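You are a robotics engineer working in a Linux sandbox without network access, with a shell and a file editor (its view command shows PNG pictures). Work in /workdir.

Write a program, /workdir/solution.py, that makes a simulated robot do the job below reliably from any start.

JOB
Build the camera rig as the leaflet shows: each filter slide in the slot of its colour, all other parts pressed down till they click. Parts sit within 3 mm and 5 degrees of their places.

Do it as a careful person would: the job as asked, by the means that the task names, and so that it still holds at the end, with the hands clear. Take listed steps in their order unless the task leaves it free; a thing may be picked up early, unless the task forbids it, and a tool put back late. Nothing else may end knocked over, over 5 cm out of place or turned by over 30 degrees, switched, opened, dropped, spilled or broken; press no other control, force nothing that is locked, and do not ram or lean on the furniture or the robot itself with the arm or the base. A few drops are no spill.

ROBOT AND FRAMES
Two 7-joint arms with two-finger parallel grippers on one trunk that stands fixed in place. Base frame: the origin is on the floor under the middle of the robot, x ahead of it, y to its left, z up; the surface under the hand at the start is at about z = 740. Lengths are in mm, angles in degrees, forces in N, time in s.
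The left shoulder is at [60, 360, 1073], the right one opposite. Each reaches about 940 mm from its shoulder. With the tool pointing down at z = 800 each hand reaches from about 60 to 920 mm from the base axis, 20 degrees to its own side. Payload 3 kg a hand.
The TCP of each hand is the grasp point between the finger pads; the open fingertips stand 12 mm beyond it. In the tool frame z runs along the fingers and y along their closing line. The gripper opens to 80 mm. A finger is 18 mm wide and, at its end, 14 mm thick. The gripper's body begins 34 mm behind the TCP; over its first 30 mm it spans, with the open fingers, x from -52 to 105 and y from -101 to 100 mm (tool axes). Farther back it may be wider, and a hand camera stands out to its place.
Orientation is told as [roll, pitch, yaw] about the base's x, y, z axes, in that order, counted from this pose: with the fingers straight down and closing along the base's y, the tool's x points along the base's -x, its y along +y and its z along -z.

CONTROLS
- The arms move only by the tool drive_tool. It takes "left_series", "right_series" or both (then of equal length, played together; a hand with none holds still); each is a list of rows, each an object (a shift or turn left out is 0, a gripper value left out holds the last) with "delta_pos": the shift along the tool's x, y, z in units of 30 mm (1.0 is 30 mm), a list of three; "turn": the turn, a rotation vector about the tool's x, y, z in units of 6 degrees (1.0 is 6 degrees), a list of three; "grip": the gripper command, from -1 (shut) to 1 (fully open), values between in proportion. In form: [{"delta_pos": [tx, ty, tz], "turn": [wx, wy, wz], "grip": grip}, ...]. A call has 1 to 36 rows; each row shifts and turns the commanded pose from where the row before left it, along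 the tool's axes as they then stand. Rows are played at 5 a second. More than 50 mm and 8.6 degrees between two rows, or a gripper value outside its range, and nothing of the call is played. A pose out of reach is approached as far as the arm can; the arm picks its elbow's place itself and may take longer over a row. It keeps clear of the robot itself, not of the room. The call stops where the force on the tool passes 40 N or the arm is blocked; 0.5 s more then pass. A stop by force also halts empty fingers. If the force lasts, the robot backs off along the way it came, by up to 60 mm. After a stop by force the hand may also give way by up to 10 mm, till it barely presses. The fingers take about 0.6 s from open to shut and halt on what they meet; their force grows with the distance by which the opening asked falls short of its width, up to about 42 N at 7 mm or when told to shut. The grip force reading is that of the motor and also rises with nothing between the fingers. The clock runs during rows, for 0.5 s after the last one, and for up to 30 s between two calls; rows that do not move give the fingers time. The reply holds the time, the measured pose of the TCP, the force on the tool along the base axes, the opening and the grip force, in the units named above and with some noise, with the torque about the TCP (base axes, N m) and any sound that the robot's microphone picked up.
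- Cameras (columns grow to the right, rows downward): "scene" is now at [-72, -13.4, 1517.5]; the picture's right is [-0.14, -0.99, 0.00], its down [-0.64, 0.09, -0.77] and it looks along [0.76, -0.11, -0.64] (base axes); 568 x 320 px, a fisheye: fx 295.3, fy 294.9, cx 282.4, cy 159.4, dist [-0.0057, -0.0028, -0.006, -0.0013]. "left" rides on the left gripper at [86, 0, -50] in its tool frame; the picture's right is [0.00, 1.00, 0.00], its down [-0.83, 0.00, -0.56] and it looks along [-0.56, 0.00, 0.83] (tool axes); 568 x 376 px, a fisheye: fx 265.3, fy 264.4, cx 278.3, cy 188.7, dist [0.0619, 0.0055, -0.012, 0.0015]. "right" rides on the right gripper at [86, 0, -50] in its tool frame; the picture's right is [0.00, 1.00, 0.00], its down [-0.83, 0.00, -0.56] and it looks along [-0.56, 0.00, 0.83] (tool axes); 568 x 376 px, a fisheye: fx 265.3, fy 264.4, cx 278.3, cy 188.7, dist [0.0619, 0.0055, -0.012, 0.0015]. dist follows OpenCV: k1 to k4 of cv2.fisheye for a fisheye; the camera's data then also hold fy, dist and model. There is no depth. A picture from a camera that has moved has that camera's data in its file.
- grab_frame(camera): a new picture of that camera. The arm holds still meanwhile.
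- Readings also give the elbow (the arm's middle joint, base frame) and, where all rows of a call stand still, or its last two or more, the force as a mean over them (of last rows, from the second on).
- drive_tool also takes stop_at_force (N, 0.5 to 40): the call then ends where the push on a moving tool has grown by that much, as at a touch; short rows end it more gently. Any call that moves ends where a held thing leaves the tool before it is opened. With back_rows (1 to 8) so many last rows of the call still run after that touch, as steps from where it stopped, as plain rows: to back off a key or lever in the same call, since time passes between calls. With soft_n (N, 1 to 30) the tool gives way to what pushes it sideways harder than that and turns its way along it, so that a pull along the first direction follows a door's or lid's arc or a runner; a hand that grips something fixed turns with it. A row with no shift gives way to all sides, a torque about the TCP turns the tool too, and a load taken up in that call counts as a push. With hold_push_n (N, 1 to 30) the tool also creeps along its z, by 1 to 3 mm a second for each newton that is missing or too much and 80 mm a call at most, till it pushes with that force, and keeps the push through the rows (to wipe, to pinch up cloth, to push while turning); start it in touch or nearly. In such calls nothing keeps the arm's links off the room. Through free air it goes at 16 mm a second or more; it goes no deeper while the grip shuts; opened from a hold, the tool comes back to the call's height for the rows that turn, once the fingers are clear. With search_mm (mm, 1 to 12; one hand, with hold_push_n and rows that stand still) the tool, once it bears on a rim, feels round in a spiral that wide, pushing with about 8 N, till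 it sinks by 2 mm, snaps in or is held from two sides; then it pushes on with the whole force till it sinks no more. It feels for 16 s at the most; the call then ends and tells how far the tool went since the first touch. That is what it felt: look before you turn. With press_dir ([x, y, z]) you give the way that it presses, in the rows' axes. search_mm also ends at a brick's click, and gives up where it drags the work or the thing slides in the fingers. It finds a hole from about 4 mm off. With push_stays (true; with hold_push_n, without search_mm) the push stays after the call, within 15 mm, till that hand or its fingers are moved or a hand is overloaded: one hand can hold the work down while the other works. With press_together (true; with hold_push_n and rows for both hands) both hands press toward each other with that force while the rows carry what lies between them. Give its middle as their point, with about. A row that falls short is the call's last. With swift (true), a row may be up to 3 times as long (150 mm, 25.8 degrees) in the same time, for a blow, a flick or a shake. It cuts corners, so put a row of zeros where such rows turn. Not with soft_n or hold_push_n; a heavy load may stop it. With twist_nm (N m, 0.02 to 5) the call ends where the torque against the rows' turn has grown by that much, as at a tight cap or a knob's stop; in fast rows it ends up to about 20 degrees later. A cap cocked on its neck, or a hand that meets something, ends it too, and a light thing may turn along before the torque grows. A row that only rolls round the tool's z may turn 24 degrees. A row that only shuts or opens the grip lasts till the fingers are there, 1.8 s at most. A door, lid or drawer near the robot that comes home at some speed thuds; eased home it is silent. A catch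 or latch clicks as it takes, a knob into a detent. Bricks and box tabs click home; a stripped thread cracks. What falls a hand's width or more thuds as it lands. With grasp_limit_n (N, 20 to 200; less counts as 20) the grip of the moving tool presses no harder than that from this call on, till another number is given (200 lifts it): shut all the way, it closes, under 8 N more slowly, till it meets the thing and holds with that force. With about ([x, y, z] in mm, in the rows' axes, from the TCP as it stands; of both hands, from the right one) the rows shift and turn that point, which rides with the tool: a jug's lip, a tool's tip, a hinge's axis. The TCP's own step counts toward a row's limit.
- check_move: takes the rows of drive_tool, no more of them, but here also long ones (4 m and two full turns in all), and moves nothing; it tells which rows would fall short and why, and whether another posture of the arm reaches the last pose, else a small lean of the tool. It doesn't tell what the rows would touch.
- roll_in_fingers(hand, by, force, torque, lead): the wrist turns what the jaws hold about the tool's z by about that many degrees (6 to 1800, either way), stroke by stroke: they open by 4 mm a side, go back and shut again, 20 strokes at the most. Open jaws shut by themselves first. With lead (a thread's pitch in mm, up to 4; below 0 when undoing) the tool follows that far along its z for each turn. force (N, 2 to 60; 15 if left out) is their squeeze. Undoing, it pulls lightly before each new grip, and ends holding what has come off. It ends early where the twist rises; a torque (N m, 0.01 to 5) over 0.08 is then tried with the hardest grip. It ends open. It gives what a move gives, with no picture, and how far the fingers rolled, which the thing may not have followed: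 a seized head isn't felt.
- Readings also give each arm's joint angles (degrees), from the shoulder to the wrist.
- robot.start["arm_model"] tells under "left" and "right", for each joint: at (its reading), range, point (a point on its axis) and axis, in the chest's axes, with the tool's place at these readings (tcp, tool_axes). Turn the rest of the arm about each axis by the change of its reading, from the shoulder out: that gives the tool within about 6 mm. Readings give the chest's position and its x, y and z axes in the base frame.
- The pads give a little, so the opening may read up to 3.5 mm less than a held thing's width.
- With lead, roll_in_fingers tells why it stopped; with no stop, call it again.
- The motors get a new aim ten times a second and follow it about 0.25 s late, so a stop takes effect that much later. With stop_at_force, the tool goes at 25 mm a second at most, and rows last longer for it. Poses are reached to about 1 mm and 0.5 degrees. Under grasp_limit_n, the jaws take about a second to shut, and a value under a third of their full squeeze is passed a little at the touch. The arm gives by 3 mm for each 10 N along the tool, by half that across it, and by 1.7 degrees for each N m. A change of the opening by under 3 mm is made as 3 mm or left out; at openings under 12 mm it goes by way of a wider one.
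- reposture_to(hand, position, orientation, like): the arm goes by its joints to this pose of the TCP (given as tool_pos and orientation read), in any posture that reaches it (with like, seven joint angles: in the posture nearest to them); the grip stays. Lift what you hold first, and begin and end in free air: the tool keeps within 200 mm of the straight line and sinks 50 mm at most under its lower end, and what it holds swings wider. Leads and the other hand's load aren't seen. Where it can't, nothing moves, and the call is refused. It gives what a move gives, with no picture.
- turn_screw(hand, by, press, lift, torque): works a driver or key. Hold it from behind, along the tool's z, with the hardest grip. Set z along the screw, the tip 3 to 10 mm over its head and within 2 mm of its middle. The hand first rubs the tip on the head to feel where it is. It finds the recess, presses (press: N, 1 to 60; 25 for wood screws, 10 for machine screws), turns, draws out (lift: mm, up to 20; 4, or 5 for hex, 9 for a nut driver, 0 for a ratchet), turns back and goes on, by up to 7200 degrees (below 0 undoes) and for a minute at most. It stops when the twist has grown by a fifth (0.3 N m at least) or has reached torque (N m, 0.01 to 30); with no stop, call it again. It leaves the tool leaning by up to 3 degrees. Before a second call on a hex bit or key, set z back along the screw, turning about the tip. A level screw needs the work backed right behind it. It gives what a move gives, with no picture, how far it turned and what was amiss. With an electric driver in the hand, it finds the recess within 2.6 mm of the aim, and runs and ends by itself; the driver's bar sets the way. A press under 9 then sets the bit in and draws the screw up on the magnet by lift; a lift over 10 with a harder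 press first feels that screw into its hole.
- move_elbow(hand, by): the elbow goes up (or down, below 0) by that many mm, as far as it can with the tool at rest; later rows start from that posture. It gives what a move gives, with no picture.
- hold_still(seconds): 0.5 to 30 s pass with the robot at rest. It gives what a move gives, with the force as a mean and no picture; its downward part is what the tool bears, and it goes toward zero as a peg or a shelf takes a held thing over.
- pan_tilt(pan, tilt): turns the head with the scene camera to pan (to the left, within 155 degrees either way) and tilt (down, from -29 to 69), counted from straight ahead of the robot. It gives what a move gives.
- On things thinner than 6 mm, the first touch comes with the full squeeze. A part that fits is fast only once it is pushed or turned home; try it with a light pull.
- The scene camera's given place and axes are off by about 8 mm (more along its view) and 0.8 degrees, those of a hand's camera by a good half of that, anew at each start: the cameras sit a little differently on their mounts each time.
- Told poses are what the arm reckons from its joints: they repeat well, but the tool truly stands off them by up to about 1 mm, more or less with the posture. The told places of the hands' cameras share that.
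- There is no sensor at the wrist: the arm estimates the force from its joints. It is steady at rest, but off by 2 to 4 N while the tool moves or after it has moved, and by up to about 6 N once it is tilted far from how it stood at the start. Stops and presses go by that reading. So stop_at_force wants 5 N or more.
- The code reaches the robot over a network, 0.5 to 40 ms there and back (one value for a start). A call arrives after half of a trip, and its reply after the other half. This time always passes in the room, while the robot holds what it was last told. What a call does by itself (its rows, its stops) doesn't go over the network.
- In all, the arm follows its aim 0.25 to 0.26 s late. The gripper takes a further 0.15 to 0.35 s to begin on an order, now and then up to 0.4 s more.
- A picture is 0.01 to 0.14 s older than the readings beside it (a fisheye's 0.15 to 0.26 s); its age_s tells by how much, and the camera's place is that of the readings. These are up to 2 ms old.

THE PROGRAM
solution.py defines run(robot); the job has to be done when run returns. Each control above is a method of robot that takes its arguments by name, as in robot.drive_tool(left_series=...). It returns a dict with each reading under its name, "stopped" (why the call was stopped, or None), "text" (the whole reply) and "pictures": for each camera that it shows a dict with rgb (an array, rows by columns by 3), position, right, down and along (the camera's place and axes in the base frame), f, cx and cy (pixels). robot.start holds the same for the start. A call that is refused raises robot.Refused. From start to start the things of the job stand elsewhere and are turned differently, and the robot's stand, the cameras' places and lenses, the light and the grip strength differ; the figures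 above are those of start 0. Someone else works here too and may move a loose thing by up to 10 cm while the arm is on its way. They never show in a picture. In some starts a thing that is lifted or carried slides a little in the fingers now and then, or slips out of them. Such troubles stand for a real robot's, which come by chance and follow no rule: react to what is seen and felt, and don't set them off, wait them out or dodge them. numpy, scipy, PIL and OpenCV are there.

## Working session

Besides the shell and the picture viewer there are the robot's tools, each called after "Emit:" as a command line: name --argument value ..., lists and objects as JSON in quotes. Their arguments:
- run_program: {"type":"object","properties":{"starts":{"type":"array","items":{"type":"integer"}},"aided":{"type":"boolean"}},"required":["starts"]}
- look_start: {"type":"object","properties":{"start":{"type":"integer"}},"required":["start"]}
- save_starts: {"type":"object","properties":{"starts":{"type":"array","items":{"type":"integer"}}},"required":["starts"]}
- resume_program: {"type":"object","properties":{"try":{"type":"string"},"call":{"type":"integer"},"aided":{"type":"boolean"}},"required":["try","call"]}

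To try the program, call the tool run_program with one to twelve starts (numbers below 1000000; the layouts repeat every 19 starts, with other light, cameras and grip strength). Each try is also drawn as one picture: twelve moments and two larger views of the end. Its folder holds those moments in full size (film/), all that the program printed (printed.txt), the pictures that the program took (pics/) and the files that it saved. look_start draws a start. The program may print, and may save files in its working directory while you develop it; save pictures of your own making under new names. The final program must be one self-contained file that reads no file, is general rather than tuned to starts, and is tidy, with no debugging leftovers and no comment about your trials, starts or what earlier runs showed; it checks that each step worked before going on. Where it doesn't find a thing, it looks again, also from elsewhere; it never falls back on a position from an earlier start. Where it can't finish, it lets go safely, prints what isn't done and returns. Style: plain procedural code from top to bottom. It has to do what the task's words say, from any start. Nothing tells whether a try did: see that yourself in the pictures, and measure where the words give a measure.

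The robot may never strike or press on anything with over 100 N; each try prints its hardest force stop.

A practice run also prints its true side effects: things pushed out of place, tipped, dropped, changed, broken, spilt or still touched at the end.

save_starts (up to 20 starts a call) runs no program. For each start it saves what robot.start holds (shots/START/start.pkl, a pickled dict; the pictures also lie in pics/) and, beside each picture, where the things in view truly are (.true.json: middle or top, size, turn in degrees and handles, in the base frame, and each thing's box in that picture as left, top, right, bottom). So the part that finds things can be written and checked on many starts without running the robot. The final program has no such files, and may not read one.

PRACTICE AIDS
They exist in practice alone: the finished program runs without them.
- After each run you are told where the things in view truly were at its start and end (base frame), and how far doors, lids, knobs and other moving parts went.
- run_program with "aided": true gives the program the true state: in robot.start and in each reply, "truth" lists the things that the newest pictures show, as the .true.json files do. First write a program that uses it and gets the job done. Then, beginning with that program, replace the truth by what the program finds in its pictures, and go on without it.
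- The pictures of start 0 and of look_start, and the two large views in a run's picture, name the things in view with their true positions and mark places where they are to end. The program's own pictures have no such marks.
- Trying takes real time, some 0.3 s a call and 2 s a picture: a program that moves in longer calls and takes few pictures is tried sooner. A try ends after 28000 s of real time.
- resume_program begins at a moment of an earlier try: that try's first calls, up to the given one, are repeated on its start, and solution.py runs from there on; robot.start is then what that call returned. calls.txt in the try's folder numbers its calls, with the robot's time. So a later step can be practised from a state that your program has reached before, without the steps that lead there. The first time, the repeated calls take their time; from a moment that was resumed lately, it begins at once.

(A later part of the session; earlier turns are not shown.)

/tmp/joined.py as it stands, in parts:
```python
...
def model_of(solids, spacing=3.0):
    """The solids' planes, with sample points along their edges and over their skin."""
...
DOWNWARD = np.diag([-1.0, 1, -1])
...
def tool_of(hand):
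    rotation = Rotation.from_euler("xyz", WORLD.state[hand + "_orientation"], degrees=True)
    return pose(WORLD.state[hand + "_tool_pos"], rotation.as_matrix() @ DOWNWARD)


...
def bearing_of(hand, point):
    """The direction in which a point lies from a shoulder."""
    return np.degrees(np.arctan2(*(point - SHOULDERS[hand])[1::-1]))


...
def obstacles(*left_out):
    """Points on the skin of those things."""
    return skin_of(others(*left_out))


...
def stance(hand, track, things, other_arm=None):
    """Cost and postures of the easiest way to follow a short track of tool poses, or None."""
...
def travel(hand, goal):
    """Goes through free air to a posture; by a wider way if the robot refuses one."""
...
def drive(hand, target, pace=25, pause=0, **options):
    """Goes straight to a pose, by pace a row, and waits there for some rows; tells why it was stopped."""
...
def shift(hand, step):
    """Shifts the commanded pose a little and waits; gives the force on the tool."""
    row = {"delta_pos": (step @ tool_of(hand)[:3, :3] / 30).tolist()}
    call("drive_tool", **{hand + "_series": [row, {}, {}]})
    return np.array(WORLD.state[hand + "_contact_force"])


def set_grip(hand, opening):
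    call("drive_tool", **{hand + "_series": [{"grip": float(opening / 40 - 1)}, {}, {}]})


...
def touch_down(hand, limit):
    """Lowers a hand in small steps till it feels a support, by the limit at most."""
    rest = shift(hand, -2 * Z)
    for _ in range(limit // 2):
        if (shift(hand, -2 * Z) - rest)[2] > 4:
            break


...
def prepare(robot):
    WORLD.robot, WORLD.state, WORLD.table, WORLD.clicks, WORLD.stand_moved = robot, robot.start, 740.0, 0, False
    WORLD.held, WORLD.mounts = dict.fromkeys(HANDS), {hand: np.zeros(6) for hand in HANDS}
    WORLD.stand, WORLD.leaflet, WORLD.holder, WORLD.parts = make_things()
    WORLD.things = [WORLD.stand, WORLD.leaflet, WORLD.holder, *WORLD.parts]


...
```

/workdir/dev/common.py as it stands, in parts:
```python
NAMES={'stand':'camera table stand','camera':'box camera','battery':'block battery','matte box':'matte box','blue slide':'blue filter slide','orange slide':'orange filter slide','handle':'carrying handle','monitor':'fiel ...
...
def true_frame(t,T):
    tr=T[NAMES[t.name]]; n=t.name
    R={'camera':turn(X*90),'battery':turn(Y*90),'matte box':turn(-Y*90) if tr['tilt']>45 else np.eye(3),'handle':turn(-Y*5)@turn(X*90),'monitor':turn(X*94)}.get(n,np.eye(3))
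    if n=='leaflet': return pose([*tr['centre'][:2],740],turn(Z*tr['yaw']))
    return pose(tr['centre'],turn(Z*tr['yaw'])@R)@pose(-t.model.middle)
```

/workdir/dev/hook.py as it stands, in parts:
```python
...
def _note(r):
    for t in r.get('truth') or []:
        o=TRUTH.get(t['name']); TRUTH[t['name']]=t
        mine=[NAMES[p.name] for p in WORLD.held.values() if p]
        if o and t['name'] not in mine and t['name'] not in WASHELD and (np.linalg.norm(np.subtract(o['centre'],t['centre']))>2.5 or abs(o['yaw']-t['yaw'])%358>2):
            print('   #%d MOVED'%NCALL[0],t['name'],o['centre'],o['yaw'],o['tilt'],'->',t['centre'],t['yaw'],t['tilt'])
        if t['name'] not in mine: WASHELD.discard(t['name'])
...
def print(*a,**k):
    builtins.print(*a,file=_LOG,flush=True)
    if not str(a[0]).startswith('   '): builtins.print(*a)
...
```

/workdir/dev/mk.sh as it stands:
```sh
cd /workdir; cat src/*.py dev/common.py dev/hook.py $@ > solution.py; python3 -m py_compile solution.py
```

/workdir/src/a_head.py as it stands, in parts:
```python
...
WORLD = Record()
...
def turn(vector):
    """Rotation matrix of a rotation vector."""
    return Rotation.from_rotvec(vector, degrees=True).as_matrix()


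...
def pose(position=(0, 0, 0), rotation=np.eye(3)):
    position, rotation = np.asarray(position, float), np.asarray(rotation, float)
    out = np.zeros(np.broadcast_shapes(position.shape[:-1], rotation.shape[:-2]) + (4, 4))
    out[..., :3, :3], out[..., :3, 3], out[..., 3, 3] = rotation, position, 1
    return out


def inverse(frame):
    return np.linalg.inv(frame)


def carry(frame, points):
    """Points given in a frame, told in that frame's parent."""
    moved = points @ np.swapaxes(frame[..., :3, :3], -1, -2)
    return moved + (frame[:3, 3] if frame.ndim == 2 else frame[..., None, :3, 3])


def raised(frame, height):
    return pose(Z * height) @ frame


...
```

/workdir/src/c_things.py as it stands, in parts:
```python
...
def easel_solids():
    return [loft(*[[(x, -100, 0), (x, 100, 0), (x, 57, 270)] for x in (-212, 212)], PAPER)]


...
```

Emit:
run_program --starts '[9,13]' --aided true

```text
start 9: the program ran to its end; ended at 202 s after 120 calls; force stops 0; side effects: none; picture: runs/015_start9/film.png
truly, at the start (base frame, mm): camera table stand middle [624.0, -23.0, 764.0], turned 117.0 degrees; orange filter slide middle [792.0, -411.0, 794.0], turned -56.0 degrees; blue filter slide middle [766.0, -371.0, 794.0], turned -56.0 degrees; box camera middle [505.0, 235.0, 768.0], turned 88.0 degrees; block battery middle [676.0, 344.0, 758.0], turned -112.0 degrees; matte box middle [471.0, -313.0, 767.0], turned -170.0 degrees; carrying handle middle [937.0, 316.0, 756.0], turned -115.0 degrees; field monitor middle [761.0, -264.0, 751.0], turned -179.0 degrees
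truly, at the end (base frame, mm): camera table stand middle [624.0, -23.0, 764.0], turned 117.0 degrees; orange filter slide middle [792.0, -411.0, 794.0], turned -56.0 degrees; blue filter slide middle [766.0, -371.0, 794.0], turned -56.0 degrees; box camera middle [505.0, 235.0, 768.0], turned 88.0 degrees; block battery middle [676.0, 344.0, 758.0], turned -112.0 degrees; matte box middle [471.0, -313.0, 767.0], turned -170.0 degrees; carrying handle middle [974.0, 330.0, 756.0], turned -113.0 degrees; field monitor middle [761.0, -264.0, 751.0], turned -179.0 degrees; light switch rocker middle [1085.0, 750.0, 1143.0], turned to 7.0 degrees (shut -7.0, open 7.0)
truly, parts that move: light switch rocker turns from -7 (shut) to 7 (open) degrees: 7 at the start, 7 to 7 on the way, 7 at the end
clock 201.5 calls 120 cpu 52.403011002

start 13: the program ran to its end; ended at 721 s after 505 calls; force stops 0; side effects: none; picture: runs/015_start13/film.png
truly, at the start (base frame, mm): camera table stand middle [667.0, -49.0, 764.0], turned -124.0 degrees; orange filter slide middle [638.0, -313.0, 794.0], turned -87.0 degrees; blue filter slide middle [636.0, -265.0, 794.0], turned -87.0 degrees; box camera middle [562.0, 426.0, 768.0], turned 53.0 degrees; block battery middle [685.0, 232.0, 758.0], turned 23.0 degrees; matte box middle [953.0, -269.0, 767.0], turned 12.0 degrees; carrying handle middle [839.0, 270.0, 756.0], turned -24.0 degrees; field monitor middle [869.0, -93.0, 751.0], turned -64.0 degrees; slotted holder middle [637.0, -289.0, 750.0], turned -87.0 degrees
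truly, at the end (base frame, mm): camera table stand middle [667.0, -49.0, 764.0], turned -124.0 degrees; orange filter slide middle [638.0, -313.0, 794.0], turned -87.0 degrees; blue filter slide middle [636.0, -265.0, 794.0], turned -87.0 degrees; box camera middle [658.0, -62.0, 821.0], turned -124.0 degrees; block battery middle [723.0, 35.0, 811.0], turned 56.0 degrees; matte box middle [1015.0, -512.0, 784.0], turned 83.0 degrees; carrying handle middle [839.0, 270.0, 756.0], turned -24.0 degrees; field monitor middle [821.0, -108.0, 751.0], turned -64.0 degrees
the matte box has left the fingers; trying again
no hand gets at the matte box; trying again
no hand gets at the matte box; trying again
no hand gets at the matte box; trying again
no hand gets at the matte box; trying again
the left arm was stopped on its way; trying again
the camera has left the fingers; trying again
off camera [1.2 0.5] [-10.3   0.2  43.2   1. ]
off battery [1.  1.2] [-101.8   -0.3   35.     1. ]
no hand gets at the matte box; trying again
no hand gets at the matte box; trying again
no hand gets at the matte box; trying again
no hand gets at the matte box; trying again
no hand gets at the matte box; trying again
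no hand gets at the matte box; trying again
no hand gets at the matte box; trying again
no hand gets at the matte box; trying again
no hand gets at the matte box; trying again
no hand gets at the matte box; trying again
no hand gets at the matte box; trying again
no hand gets at the matte box; trying again
no hand gets at the matte box; trying again
no hand gets at the matte box; trying again
no hand gets at the matte box; trying again
no hand gets at the matte box; trying again
no hand gets at the matte box; trying again
no hand gets at the matte box; trying again
no hand gets at the matte box; trying again
no hand gets at the matte box; trying again
Not built in: matte box, blue slide, orange slide, handle, monitor
clock 720.8 calls 505 cpu 131.971068043
```

```bash
cd /workdir; cut -c1-260 runs/015_start9/log.txt | tail -40; echo; cut -c1-260 runs/015_start13/log.txt | head -150
```

```text
   #67 find handle True 1 places [936.6 315.5 757.3] err [-0.4 -0.5  1.3] tilt 90
   #67 t117 >> fetch handle
   #67 t117 >> draw_near handle
   #71 t125 left drive_tool {} grip pos [911.4 311.  818.6] F [ 1.   0.4 -0.7] T [-1. 17.  8.] w 0.0 g 30 | 
   #73 t128 left drive_tool {}  pos [912.9 309.9 791.2] F [ 0.2 -1.5 10. ] T [-1. 22. 22.] w 0.0 g 30 | 
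   #74 t129 left drive_tool {}  pos [913.  309.8 791.2] F [-1.1 -1.2 12.9] T [-3. 25. 22.] w 0.0 g 30 | 
   #75 t130 left drive_tool {}  pos [913.  309.8 791.2] F [-2.8 -1.2 15.7] T [-2. 31. 22.] w 0.0 g 29 | 
   #76 t136 left drive_tool {'hold_push_n': 7}  pos [864.3 405.4 757.6] F [ 1.7 -7.2  8.2] T [10. 27. 22.] w 0.0 g 29 | 
   #77 t138 >> locate handle
   #82 t146 left drive_tool {} grip pos [867.5 431.1 914.4] F [ 0.2 -0.2  0.6] T [-9. -7.  6.] w 80.1 g 0 | 
   #84 MOVED carrying handle [937.0, 316.0, 756.0] -115.0 90 -> [951.0, 326.0, 756.0] -112.0 90
   #88 find handle False 1 places  
   #88 find handle True 2 places [951.6 325.6 755.2] err [ 0.6 -0.4 -0.8] tilt 90
   #96 find handle True 1 places [951.1 325.7 755.9] err [ 0.1 -0.3 -0.1] tilt 90
   #96 t163 >> locate handle
   #104 find handle True 1 places [951.2 325.7 756. ] err [ 0.2 -0.3 -0. ] tilt 90
   #104 t173 >> fetch handle
   #104 t173 >> draw_near handle
   #109 t183 left drive_tool {} grip pos [926.7 320.5 817.2] F [ 0.2 -0.9  0.4] T [-14.  10.  16.] w 0.0 g 27 | 
   #111 t186 left drive_tool {}  pos [928.5 320.3 791.1] F [-1.6 -1.  10.1] T [10. 17. 14.] w 0.0 g 27 | 
   #112 t187 left drive_tool {}  pos [928.5 320.3 791.1] F [-4.5 -0.6 12.8] T [ 7. 23. 13.] w 0.0 g 27 | 
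   #113 t188 left drive_tool {}  pos [928.5 320.3 791.1] F [-6.3 -0.6 15.9] T [ 8. 31. 12.] w 0.0 g 27 | 
   #114 t194 left drive_tool {'hold_push_n': 7}  pos [878.  414.  757.6] F [ 2.2 -6.3  6.5] T [-6. -1.  9.] w 0.0 g 27 | 
   #115 t196 >> locate handle
   #118 t200 left drive_tool {} grip pos [880.4 440.  913.3] F [-0.2  0.3 -0.6] T [-1.  8. -7.] w 79.5 g 0 | 
   #120 MOVED carrying handle [951.0, 326.0, 756.0] -112.0 90 -> [974.0, 330.0, 756.0] -113.0 90
       ~~~~~~~~~^^^^^^^^^^^^^^^^^^^^^^^^^^^^^^^^^^^^^^^^^^^^^^^^^^^^^^^^^^^^^^^^^^^^^^^^^^^^^^^^^^^^^^^^
                              for farther in (0, 60, 140) for share in (1, 0.7, 0.4) for dip in (58, 70, 46)])
                              ^^^^^^^^^^^^^^^^^^^^^^^^^^^^^^^^^^^^^^^^^^^^^^^^^^^^^^^^^^^^^^^^^^^^^^^^^^^^^^^^
  File "solution.py", line 1046, in look_from
    return look(hand)
  File "solution.py", line 1680, in look
    r=WORLD.robot.grab_frame(camera=hand); _note(r)
                                           ~~~~~^^^
  File "solution.py", line 1658, in _note
    if o and t['name'] not in mine and t['name'] not in WASHELD and (np.linalg.norm(np.subtract(o['centre'],t['centre']))>2.5 or abs(o['yaw']-t['yaw'])%358>2):
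                                                                                                                                     ~^^^^^^^
KeyError: 'yaw'

clock 201.5 calls 120 cpu 52.403011002

   #32 find stand True 24 places [667.5 -48.8 763.9] err [ 0.5  0.2 -0.1] tilt 0
   #32 find leaflet True 24 places [949.9  24.6 784.7] err [-74.1 -25.4 -88.3] tilt 0
   #33 POSTURE [  5.5   3.2  25.2 112.   -4.5  68.1  -3.2] [ 19.    2.9  11.3 112.2  -3.7  67.8  -3.9]
   #46 POSTURE [-18.8  -3.1  20.2 118.    6.1  65.3 -57.9] [-29.5  -3.4  30.5 118.1   7.   65.3 -58.5]
   calib stand err [-0.4 -1.1  0.2] tilt 0 [-2.5 -0.  -1.1 -0.2  0.1  0. ] [ 2.6 -1.6  1.  -0.  -0.3 -0.1]
   #59 find blue slide True 24 places [ 635.4 -265.8  793.7] err [-0.6 -0.8 -0.3] tilt 0
   #59 find orange slide True 23 places [ 637.7 -314.2  794.1] err [-0.3 -1.2  0.1] tilt 0
   #59 find camera True 19 places [562.9 424.9 767. ] err [ 0.9 -1.1 -1. ] tilt 90
   #59 find matte box True 15 places [ 952.3 -270.7  767. ] err [-0.7 -1.7  0. ] tilt 90
   #59 find monitor True 13 places [868.2 -93.9 751.7] err [-0.8 -0.9  0.7] tilt 94
   #59 find handle True 10 places [838.3 268.2 755.7] err [-0.7 -1.8 -0.3] tilt 90
   #59 find battery True 9 places [685.3 231.  757.7] err [ 0.3 -1.  -0.3] tilt 90
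   #59 t81 >> locate matte box
   #71 find matte box True 1 places [ 952.8 -269.9  767.2] err [-0.2 -0.9  0.2] tilt 90
   #71 t130 >> fetch matte box
   #71 t130 >> pick_up matte box
   #74 t139 right drive_tool {} grip pos [ 863.2 -233.7  859.3] F [ 1.6 -0.2  1.2] T [ 5. 17.  3.] w 43.0 g 0 | 
   #76 track r matte box 0.50/0.50 d [ 0.1  0.2 -0.3] [ 0.  -0.1  0.1] err [-0.1 -0.7 -0.1] tilt 90
   #78 track r matte box 0.49/0.50 d [-0.   0.4  0.3] [ 0.  -0.1  0. ] err [-0.1 -0.3  0.2] tilt 90
   #79 t145 right drive_tool {'stop_at_force': 10}  pos [ 910.2 -276.   795.6] F [2.7 1.7 2. ] T [  0.  21. -17.] w 43.0 g 0 | 
   #80 t146 right drive_tool {} grip pos [ 910.2 -276.   795.5] F [2.3 2.1 2.1] T [ -7.  15. -12.] w 2.8 g 37 | 
   #82 t149 >> put_down matte box
   route matte box 174 cost 10.3 left [35.  0. 11.] o25 c1.7 -> right [ 9. 14. 88.] o77 c2.4 tilt 15
   #83 t154 LOST in reposture_to [array([ 429.4,  467.8, 1120.3]), array([ 934. , -405.6, 1096.4])] ['heard: thud']
the matte box has left the fingers; trying again
   #83 t154 >> locate matte box
   #103 t181 right drive_tool {} grip pos [ 514.8 -399.9 1119.3] F [ 1.  -1.2 -1.1] T [-7. 23.  9.] w 80.1 g 0 | 
   #116 find matte box True 8 places [1014.5 -513.3  784. ] err [-0.5 -1.3  0. ] tilt 180
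   #123 find matte box True 1 places [1015.2 -512.5  783.4] err [ 0.2 -0.5 -0.6] tilt 180
   #123 t209 >> fetch matte box
no hand gets at the matte box; trying again
   #123 t209 >> locate matte box
   #129 find matte box True 1 places [1015.1 -512.4  784. ] err [ 0.1 -0.4 -0. ] tilt 180
   #129 t217 >> fetch matte box
no hand gets at the matte box; trying again
   #129 t217 >> locate matte box
   #135 find matte box True 1 places [1015.3 -512.6  783.3] err [ 0.3 -0.6 -0.7] tilt 180
   #135 t224 >> fetch matte box
no hand gets at the matte box; trying again
   #135 t224 >> locate matte box
   #141 find matte box True 1 places [1015.2 -512.3  783.5] err [ 0.2 -0.3 -0.5] tilt 180
   #141 t232 >> fetch matte box
no hand gets at the matte box; trying again
   #141 t232 >> locate monitor
   #150 find monitor True 1 places [868.9 -93.5 750.6] err [-0.1 -0.5 -0.4] tilt 94
   #150 t247 >> fetch monitor
   #150 t247 >> draw_near monitor
   #155 t262 right drive_tool {} grip pos [867.1 -95.1 813.3] F [ 1.6 -0.8  2.9] T [19. 24. 13.] w 0.0 g 27 | 
   #157 t265 right drive_tool {}  pos [866.2 -95.  780.8] F [ 2.5 -2.3  1.9] T [17. 19. 18.] w 0.0 g 27 | 
   #158 t266 right drive_tool {}  pos [866.4 -94.9 778.5] F [ 2.3 -1.7  1.9] T [15. 18. 19.] w 0.0 g 27 | 
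   #159 t267 right drive_tool {}  pos [866.4 -95.  776.5] F [ 2.1 -1.6  1.9] T [13. 18. 20.] w 0.0 g 27 | 
   #160 t268 right drive_tool {}  pos [866.2 -94.9 774.9] F [ 2.7 -1.3  1.9] T [ 9. 26. 16.] w 0.0 g 26 | 
   #161 t269 right drive_tool {}  pos [866.5 -95.1 773.6] F [ 3.  -1.8  4.7] T [16. 24. 15.] w 0.0 g 27 | 
   #162 t270 right drive_tool {}  pos [866.5 -95.1 773.5] F [ 1.1 -2.4  7.9] T [18. 28. 16.] w 0.0 g 27 | 
   #163 t273 right drive_tool {'hold_push_n': 7}  pos [ 819.8 -109.6  773.6] F [ 4.4 -1.   7.9] T [35. 41. 16.] w 0.0 g 27 | 
   #164 t275 >> locate monitor
   #170 t286 right drive_tool {} grip pos [796.3 -96.7 910.5] F [1.1 0.7 1.5] T [-5.  3.  0.] w 80.1 g 0 | 
   #172 MOVED field monitor [869.0, -93.0, 751.0] -64.0 94 -> [821.0, -108.0, 751.0] -64.0 94
   #176 find monitor True 1 places [ 821.8 -107.6  750.8] err [ 0.8  0.4 -0.2] tilt 94
   #176 t292 >> locate camera
   #184 POSTURE [ -2.4  -3.5  -3.5 144.4  -4.7  33.3  20.5] [-11.5  -3.6   5.7 144.6  -4.   33.1  19.9]
   #187 find camera True 1 places [563.2 425.  767.7] err [ 1.2 -1.  -0.3] tilt 90
   route camera 12 cost 11.2 left [67.  3. 39.] o74 c3.0 -> right [15.  0. 58.] o78 c1.6 tilt 15
   #187 t309 >> pick_up camera
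   #189 t314 left drive_tool {} grip pos [604.  477.2 857. ] F [-0.2 -0.3 -0.5] T [ 15. -21.   6.] w 73.8 g 0 | 
   #191 track l camera 0.77/0.79 d [-0.3 -0.5 -0.1] [ 0.1 -0.1  0.1] err [ 0.9 -1.5 -0.4] tilt 90
   #193 track l camera 0.68/0.69 d [ 0.2  0.4 -0.3] [ 0.1 -0.1  0.1] err [ 1.1 -1.1 -0.6] tilt 90
   #194 t319 left drive_tool {'stop_at_force': 10}  pos [588.9 457.1 770.6] F [-0.6  0.1 -0.6] T [ 8. -6. 13.] w 73.8 g 0 | 
   #195 t320 left drive_tool {} grip pos [589.  456.6 770.7] F [ 0.2  0.2 -1.1] T [  9. -10.  -1.] w 51.8 g 37 | 
   #198 track l camera 0.76/0.76 d [-0.  -0.4 -1.6] [ 1.8 -1.4 -0.2] err [ 0.6 -1.4 -0.6] tilt 90
   route camera 1 cost 7.9 left [66.  3. 39.] o74 c0.0 -> right [15.  0. 58.] o78 c1.6 tilt 15
   #198 t323 >> hand_over camera
   #199 POSTURE [-14.7  25.4  16.2 115.3  34.4  39.   -0.3] [-15.9  26.8  22.2 110.8  44.1  40.5 -11.9]
   #199 t326 left reposture_to {}  pos [678.  302.3 893.8] F [-0.3 -0.8 -1.6] T [  4. -11.  22.] w 7.0 g 0 | stopped (left hand): the held thing left the tool
the left arm was stopped on its way; trying again
   route camera 1 cost 7.9 left [66.  3. 39.] o74 c0.0 -> right [15.  0. 58.] o78 c1.6 tilt 15
   #199 t326 >> hand_over camera
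   #200 t328 LOST in reposture_to [array([673.1, 144.4, 959.2]), array([ 430. , -467.9, 1119.5])] []
the camera has left the fingers; trying again
   #200 t328 >> locate camera
   #203 t333 left drive_tool {} grip pos [ 516.5  400.2 1112.9] F [ 0.3  0.1 -2.3] T [ 17. -18.  13.] w 79.8 g 0 | 
   #232 find camera True 11 places [645.  336.9 767.5] err [ 1.  -2.1 -0.5] tilt 90
   #241 find camera True 1 places [645.1 337.3 767.4] err [ 1.1 -1.7 -0.6] tilt 90
   route camera 10 cost 11.5 left [67.  3. 39.] o74 c3.3 -> right [15.  0. 58.] o78 c1.6 tilt 15
   #241 t384 >> pick_up camera
   #243 t388 left drive_tool {} grip pos [703.  367.2 856.9] F [ 0.2  0.3 -1.9] T [-10.  -8.  25.] w 73.8 g 0 | 
   #245 track l camera 0.77/0.79 d [-0.4 -0.2  0.1] [ 0.  -0.1  0.2] err [ 0.7 -1.9 -0.5] tilt 90
   #247 track l camera 0.67/0.68 d [ 0.2  0.3 -0. ] [ 0.  -0.1  0.1] err [ 1.  -1.6 -0.5] tilt 90
   #248 t394 left drive_tool {'stop_at_force': 10}  pos [682.2 355.8 770.8] F [ 0.9 -0.4  0.1] T [ -4. -13.  11.] w 73.8 g 0 | 
   #249 t395 left drive_tool {} grip pos [682.3 355.5 770.9] F [0.  0.5 2.2] T [-12.   6.   9.] w 51.4 g 37 | 
   #252 track l camera 0.74/0.74 d [ 0.1 -0.3 -0.3] [ 0.3 -0.8 -0.3] err [ 0.7 -1.5  0.1] tilt 90
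   route camera 1 cost 8.1 left [67.  3. 39.] o74 c0.0 -> right [15.  0. 58.] o78 c1.6 tilt 15
   #252 t398 >> hand_over camera
   #258 track l camera 0.62/0.62 d [ 0.2 -0.2 -0.1] [-0.2 -0.4  0.5] err [ 0.2 -0.8  0.6] tilt 40
   #261 POSTURE [  1.1   3.2  32.1 143.1 108.4  23.8  95.9] [ 13.4   2.8  19.7 143.1 108.7  24.3  96. ]
   #262 t412 right drive_tool {} grip pos [482.3 -75.8 928.6] F [ 1.6 -3.2  0.5] T [19.  8. 30.] w 80.1 g 0 | 
   #264 track r camera 0.65/0.65 d [ 0.2  0.9 -0.3] [ 0.4  0.1 -0.2] err [0.3 0.1 0. ] tilt 40
   #266 track r camera 0.61/0.61 d [-0.1 -0.3  0.2] [ 0.4 -0.1 -0. ] err [ 0.2 -0.1  0.2] tilt 40
   #267 t417 right drive_tool {'stop_at_force': 10}  pos [510.7 -14.4 867.8] F [ 2.5 -2.1  2.6] T [ 2. 12. 32.] w 80.1 g 0 | 
   #268 t419 right drive_tool {} grip pos [509.7 -14.6 867.7] F [ 2.3 -2.6  2.3] T [13. 12. 27.] w 56.0 g 37 | 
   #269 t421 left drive_tool {} grip pos [557.3  12.2 869.7] F [-1.4  0.2 -1. ] T [  1. -15.  36.] w 73.8 g 0 | 
   #274 track r camera 0.50/0.51 d [-0.1 -0.5  0.2] [-0.1  0.2 -0.1] err [ 0.2 -1.4  1.3] tilt 40
   route camera 1 cost 1.8 right [15.  0. 58.] o78 c0.0 -> right [15.  0. 58.] o78 c1.8 tilt 15
   #274 t427 >> set_in camera
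   #285 track lr stand 0.49/0.50 d [0.6 0.1 0.7] [ 0.   0.  -0.2] err [ 0.2 -1.   0.9] tilt 0
   #285 track lr camera 0.43/0.43 d [ 0.2 -0.2 -0.1] [ 0.3 -0.4  0.2] err [-0.1 -0.2  1.9] tilt 1
   calib stand err [ 0.2 -1.   0.9] tilt 0 camera err [-0.  -0.5  1.8] tilt 1 [ 0.  -0.  -0.4  0.  -0.  -0. ] [-0.2 -0.2 -0.2  0.  -0.  -0. ]
   #288 track lr stand 0.48/0.49 d [-0.2 -0.2 -0. ] [ 0.1  0.  -0. ] err [ 0.  -1.2  0.9] tilt 0
   #288 track lr camera 0.43/0.45 d [0.  0.2 0.1] [-0.1 -0.   0.6] err [ 0.2 -0.6  1.4] tilt 0
   calib stand err [ 0.1 -1.3  0.8] tilt 0 camera err [ 0.3 -0.7  1.4] tilt 0 [-0.1 -0.  -0.3  0.  -0.  -0. ] [-0.3 -0.  -0.3 -0.  -0.   0. ]
   #290 t445 right drive_tool {}  pos [664.5 -54.  849.9] F [ 0.5  0.5 -5.2] T [ -6. -13.  16.] w 56.0 g 37 | 
   #291 t447 right drive_tool {}  pos [664.5 -54.4 848.3] F [ 0.5  0.4 -5.2] T [ -4. -11.  18.] w 56.0 g 37 | 
   #292 t448 right drive_tool {}  pos [664.1 -54.4 845.9] F [ 1.1 -0.3 -4.7] T [-1. -4.  8.] w 56.0 g 37 | 
   #293 t449 right drive_tool {}  pos [663.9 -53.8 843.5] F [ 0.3  1.4 -3.8] T [ 4. -6. 19.] w 56.0 g 38 | 
   #294 t450 right drive_tool {}  pos [664.  -53.7 843.1] F [ 0.9  1.4 -1.4] T [-5.  7. 15.] w 56.0 g 36 | 
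   #295 t451 right drive_tool {}  pos [664.  -53.6 843. ] F [0.4 0.1 3.5] T [-7.  6. 14.] w 56.0 g 37 | 
   #296 t452 right drive_tool {}  pos [664.  -53.6 842.9] F [-0.8 -0.9  7.7] T [-8. 10. 16.] w 56.0 g 36 | 
   #297 t454 right drive_tool {}  pos [664.2 -53.5 842.9] F [-3.2 -0.3 11.8] T [-7. 10. 15.] w 56.0 g 37 | 
   #298 t455 right drive_tool {}  pos [664.2 -53.4 842.8] F [-1.5  0.  14.5] T [-11.  19.  16.] w 56.0 g 37 | 
   #299 t456 right drive_tool {}  pos [664.2 -53.4 842.8] F [-3.1 -1.3 18.5] T [-9. 22. 17.] w 56.0 g 37 | 
   #300 t457 right drive_tool {}  pos [664.  -53.5 841.7] F [-2.8 -1.2 20.8] T [ 1. -7. 41.] w 56.0 g 37 | heard: snap
   height 1.5275664997760714 [-3.3 -1.7 26. ]
   #301 t458 right drive_tool {}  pos [664.  -53.5 841.7] F [ 2.3  1.  -2.2] T [-23.  18.  23.] w 56.0 g 37 | 
   #302 t460 right drive_tool {} grip pos [664.  -53.5 841.7] F [ 0.8 -0.2  1.7] T [ 4. -3.  9.] w 78.0 g 0 | 
   #306 track lr stand 0.53/0.54 d [-0.2 -0.   0.2] [0. 0. 0.] err [-0.2 -1.4  1. ] tilt 0
   #306 track lr camera 0.46/0.46 d [-0.2 -0.4 -0.1] [-0.2 -0.2 -0.4] err [ 0.5 -0.3  1. ] tilt 0
   calib stand err [-0.  -1.5  1. ] tilt 0 camera err [ 0.6 -0.5  0.9] tilt 0 [-0.   0.1 -0.4  0.  -0.  -0. ] [-0.2 -0.1 -0.2 -0.  -0.  -0. ]
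off camera [1.2 0.5] [-10.3   0.2  43.2   1. ]
   #306 t462 >> locate battery
   #315 find battery True 1 places [685.3 230.8 757.7] err [ 0.3 -1.2 -0.3] tilt 90
   route battery 43 cost 9.2 left [ 0.  0. 14.] o63 c1.7 -> right [ 5.  0. 56.] o74 c1.8 tilt 0
   #315 t477 >> pick_up battery
   #318 t482 left drive_tool {} grip pos [666.  223.4 848. ] F [-0.2  0.3 -0.9] T [  7. -12.   6.] w 62.6 g 0 | 
   #320 track l battery 0.82/0.80 d [ 0.1  0.1 -0.1] [ 0.  -0.   0.2] err [ 0.4 -1.1 -0.4] tilt 90
   #322 track l battery 0.79/0.78 d [ 0.3  0.3 -0. ] [-0.  -0.   0.1] err [ 0.7 -0.8 -0.4] tilt 90
   #323 t487 left drive_tool {'stop_at_force': 10}  pos [666.2 223.  758.4] F [0.2 0.  0.4] T [ 2. -2.  1.] w 62.6 g 0 | 
   #324 t489 left drive_tool {} grip pos [666.5 222.8 758.4] F [-0.9  0.9 -0.1] T [ -9. -26.  -2.] w 51.8 g 37 | 
   #327 track l battery 0.69/0.72 d [-0.  -0.   0.3] [-0.9  1.9 -0. ] err [ 0.4 -0.4 -0.4] tilt 90
   route battery 1 cost 7.5 left [ 0. -0. 14.] o63 c0.0 -> right [ 5.  0. 56.] o74 c1.8 tilt 0
   #327 t492 >> hand_over battery
   #333 track l battery 0.82/0.83 d [-0.1 -0.3  0. ] [ 0.4 -0.1 -0.1] err [ 0.2 -1.9  0.2] tilt 42
   #335 t505 right drive_tool {} grip pos [ 569.1   -0.4 1012.9] F [ 2.4 -2.2  1.2] T [ 9. 10. 15.] w 73.8 g 0 | 
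   #337 track r battery 0.60/0.55 d [-0.2 -0.2 -0.8] [-0.1  0.1 -0. ] err [-0.  -2.  -0.6] tilt 42
   #339 track r battery 0.43/0.43 d [0.1 0.3 0.4] [ 0.1  0.  -0.1] err [ 0.1 -1.7 -0.2] tilt 42
   #340 t510 right drive_tool {'stop_at_force': 10}  pos [558.9  62.8 947. ] F [ 0.7 -1.8  2.2] T [  2. -11.   8.] w 73.8 g 0 | 
   #341 t512 right drive_tool {} grip pos [559.1  62.7 946.9] F [ 0.4 -2.4  1.9] T [ 51. -20.  18.] w 51.8 g 37 | 
   #342 t513 left drive_tool {} grip pos [557.9  95.1 921. ] F [-1.3 -0.8 -2.7] T [-13. -20.  34.] w 63.0 g 0 | 
   #347 track r battery 0.51/0.54 d [0.  2.  0.5] [-3.3  0.7  1. ] err [0.1 0.4 0.5] tilt 42
   route battery 1 cost 1.8 right [ 8.  0. 55.] o74 c0.0 -> right [ 8.  0. 55.] o74 c1.8 tilt 4
   #347 t520 >> set_in battery
```

View /workdir/runs/015_start9/film.png

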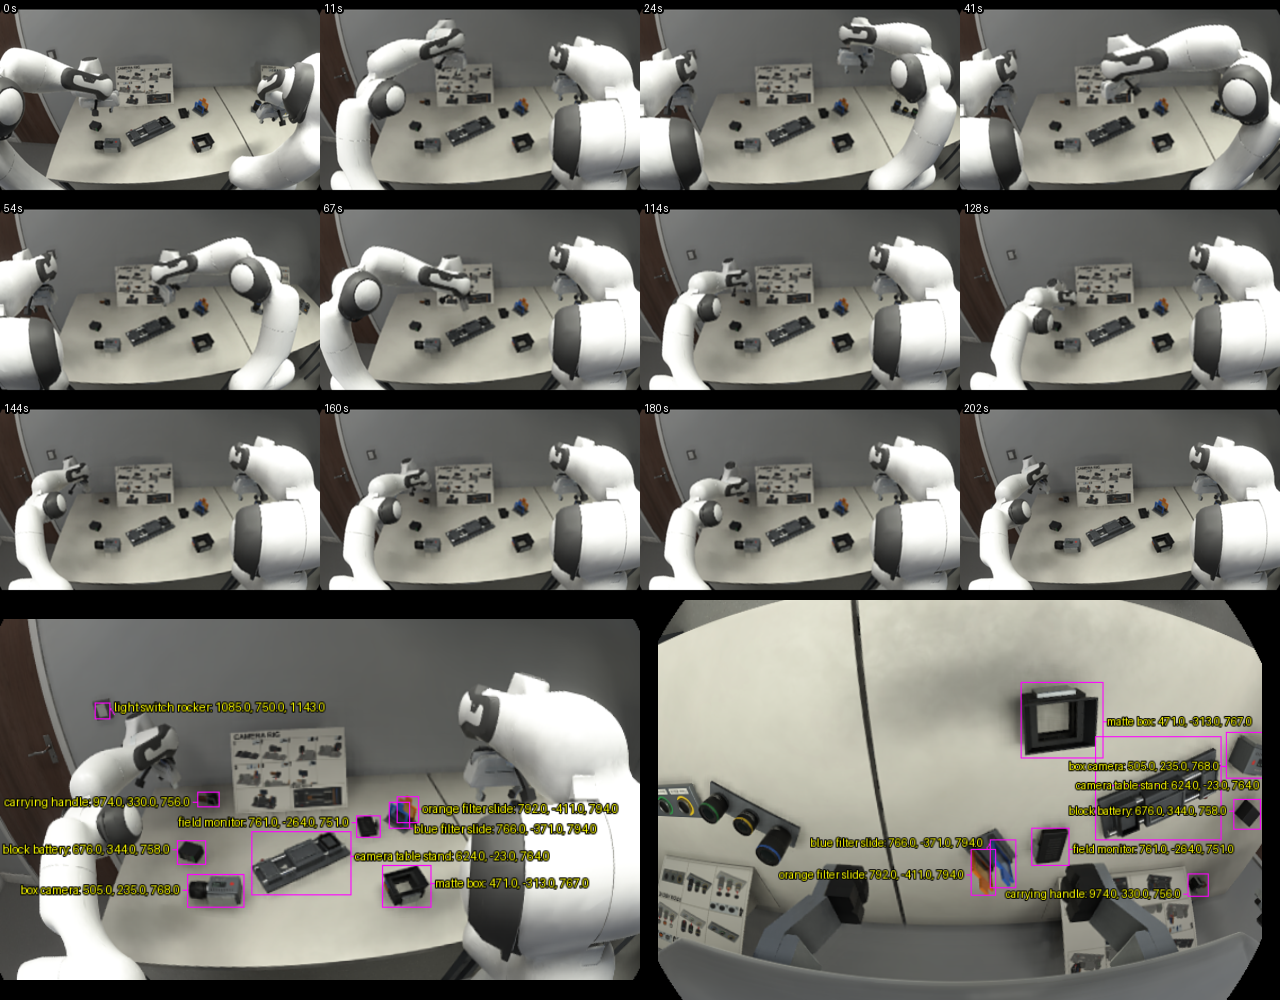

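```bash
cd /workdir && ls -l --time-style=full-iso runs/015_start9/{solution.py,log.txt,film.png,pics/000_left.png} runs/015_start13/{solution.py,log.txt,film.png,pics/000_left.png} runs/014_start1/{solution.py,log.txt} runs/014_start2/{solution.py,log.txt}| cut -c30-; sed -n 60,72p runs/015_start9/calls.txt | cut -c1-200; sed -n 78,86p runs/015_start13/calls.txt | cut -c1-400; sed -n 197,201p runs/015_start13/calls.txt | cut -c1-400; ls runs/015_start9/pics | tail -22
```

```text
740 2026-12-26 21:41:48.893495466 +0000 runs/014_start1/log.txt
779 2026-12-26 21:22:05.595156486 +0000 runs/014_start1/solution.py
617 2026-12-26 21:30:18.196385195 +0000 runs/014_start2/log.txt
779 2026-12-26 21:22:06.342005110 +0000 runs/014_start2/solution.py
908 1970-01-01 00:00:00.000000000 +0000 runs/015_start13/film.png
489 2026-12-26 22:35:54.857155119 +0000 runs/015_start13/log.txt
962 1970-01-01 00:00:00.000000000 +0000 runs/015_start13/pics/000_left.png
778 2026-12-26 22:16:41.474774986 +0000 runs/015_start13/solution.py
180 1970-01-01 00:00:00.000000000 +0000 runs/015_start9/film.png
036 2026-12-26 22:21:55.132515818 +0000 runs/015_start9/log.txt
010 1970-01-01 00:00:00.000000000 +0000 runs/015_start9/pics/000_left.png
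778 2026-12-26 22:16:42.011807240 +0000 runs/015_start9/solution.py
60 108.7 s reposture_to
61 110.6 s reposture_to
62 111.7 s drive_tool
63 111.7 s grab_frame
64 113.7 s reposture_to
65 115.6 s reposture_to
66 116.7 s drive_tool
67 116.7 s grab_frame
68 121.0 s reposture_to
69 122.3 s reposture_to
70 123.2 s reposture_to
71 125.4 s drive_tool
72 126.9 s drive_tool
78 142.3 s grab_frame
79 144.8 s drive_tool
80 146.3 s drive_tool
81 147.8 s drive_tool
82 149.4 s drive_tool
83 153.9 s reposture_to
84 155.8 s reposture_to
85 157.8 s reposture_to
86 159.7 s reposture_to
197 323.4 s drive_tool
198 323.4 s grab_frame
199 325.8 s reposture_to
200 327.6 s reposture_to
201 329.2 s reposture_to
064_left.json
064_left.png
069_left.json
069_left.png
075_left.json
075_left.png
080_left.json
080_left.png
101_left.json
101_left.png
106_left.json
106_left.png
110_left.json
110_left.png
115_left.json
115_left.png
119_left.json
119_left.png
124_left.json
124_left.png
142_left.json
142_left.png
```

```bash
cd /workdir && sed -i "s/if o and t\['name'\] not in mine/if o and 'yaw' in t and t['name'] not in mine/" dev/hook.py && cat > dev/exp4.py <<'E'


def run(robot):
    prepare(robot); h='left'
    WORLD.state=robot.hold_still(seconds=0.5)
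    _note(robot.start); print(list(TRUTH))
    for t in WORLD.things: t.frame=true_frame(t,TRUTH) if NAMES[t.name] in TRUTH else None
    WORLD.leaflet.model=model_of(easel_solids(),8)
    p=WORLD.parts[5]
    top=carry(p.frame,np.array([20,16.8,33.]))
    ahead=turn(Z*bearing_of(h,top))
    tool=pose(top,ahead@turn(-Y*36)@turn(Z*180)@DOWNWARD)@inverse(pose([-9,0,12]))
    way=stance(h,[raised(tool,40),tool],obstacles(p)); print(way.cost,way.joints,tool[:3,3])
    travel(h,way.joints[0]); set_grip(h,0)
    drive(h,raised(tool,9),pace=8,pause=1); print(tool_of(h)[:3,3])
    touch_down(h,14)
    for i in range(8):
        f=shift(h,-ahead@X*6); print(tool_of(h)[:3,3],f)
        _note(robot.grab_frame(camera=h)); print(TRUTH['carrying handle'])
E
sh dev/mk.sh dev/exp4.py
```

```text
(no output)
```

Emit:
resume_program --try "runs/015_start9" --call 67 --aided true

```text
start 9: the program ran to its end; ended at 146 s after 30 calls; force stops 0; side effects: none; picture: runs/016_start9/film.png
truly, at the start (base frame, mm): camera table stand middle [624.0, -23.0, 764.0], turned 117.0 degrees; orange filter slide middle [792.0, -411.0, 794.0], turned -56.0 degrees; blue filter slide middle [766.0, -371.0, 794.0], turned -56.0 degrees; box camera middle [505.0, 235.0, 768.0], turned 88.0 degrees; block battery middle [676.0, 344.0, 758.0], turned -112.0 degrees; matte box middle [471.0, -313.0, 767.0], turned -170.0 degrees; carrying handle middle [937.0, 316.0, 756.0], turned -115.0 degrees; field monitor middle [761.0, -264.0, 751.0], turned -179.0 degrees
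truly, at the end (base frame, mm): camera table stand middle [624.0, -23.0, 764.0], turned 117.0 degrees; orange filter slide middle [792.0, -411.0, 794.0], turned -56.0 degrees; blue filter slide middle [766.0, -371.0, 794.0], turned -56.0 degrees; box camera middle [505.0, 235.0, 768.0], turned 88.0 degrees; block battery middle [676.0, 344.0, 758.0], turned -112.0 degrees; matte box middle [471.0, -313.0, 767.0], turned -170.0 degrees; carrying handle middle [940.0, 319.0, 756.0], turned -107.0 degrees; field monitor middle [761.0, -264.0, 751.0], turned -179.0 degrees; leaflet middle [974.0, 0.0, 873.0], turned -90.0 degrees
['camera table stand', 'orange filter slide', 'blue filter slide', 'box camera', 'block battery', 'matte box', 'carrying handle', 'field monitor', 'leaflet']
2.4927801149741575 [[  -1.2   65.9    7.1   64.1  -15.2   14.6 -171. ]
 [   0.9   71.4    4.4   59.8  -10.2   13.1 -174. ]] [919.6 298.2 789.9]
[919.  298.2 798.7]
[913.  298.8 789.3] [ 0.9 -0.2  4. ]
{'name': 'carrying handle', 'centre': [938.0, 317.0, 757.0], 'size': [94.0, 34.0, 49.0], 'yaw': -115.0, 'tilt': 90, 'foot_top_z': [740.0, 774.0]}
[907.7 299.9 789.2] [ 1.9 -0.5  2.8]
{'name': 'carrying handle', 'centre': [937.0, 317.0, 757.0], 'size': [94.0, 34.0, 49.0], 'yaw': -115.0, 'tilt': 91, 'foot_top_z': [740.0, 775.0]}
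[901.8 300.6 789.8] [3.1 0.4 3.8]
{'name': 'carrying handle', 'centre': [934.0, 317.0, 759.0], 'size': [94.0, 34.0, 49.0], 'yaw': -115.0, 'tilt': 95, 'foot_top_z': [740.0, 779.0]}
[896.1 300.7 790.4] [1.6 0.3 4.6]
{'name': 'carrying handle', 'centre': [930.0, 318.0, 765.0], 'size': [94.0, 34.0, 49.0], 'yaw': -115.0, 'tilt': 104, 'foot_top_z': [740.0, 791.0]}
[889.5 301.3 790. ] [1.9 0.8 4.6]
{'name': 'carrying handle', 'centre': [925.0, 318.0, 771.0], 'size': [94.0, 34.0, 49.0], 'yaw': -113.0, 'tilt': 114, 'foot_top_z': [740.0, 803.0]}
[882.8 301.7 788.2] [0.9 1.6 3.9]
{'name': 'carrying handle', 'centre': [919.0, 319.0, 776.0], 'size': [94.0, 34.0, 49.0], 'yaw': -112.0, 'tilt': 124, 'foot_top_z': [740.0, 812.0]}
[877.5 301.6 786.5] [ 0.8 -0.3  0.1]
{'name': 'carrying handle', 'centre': [940.0, 319.0, 756.0], 'size': [94.0, 34.0, 49.0], 'yaw': -107.0, 'tilt': 90, 'foot_top_z': [735.0, 777.0]}
[871.1 302.1 786.6] [ 1.6 -0.7  0.8]
{'name': 'carrying handle', 'centre': [940.0, 319.0, 756.0], 'size': [94.0, 34.0, 49.0], 'yaw': -107.0, 'tilt': 90, 'foot_top_z': [735.0, 777.0]}
```

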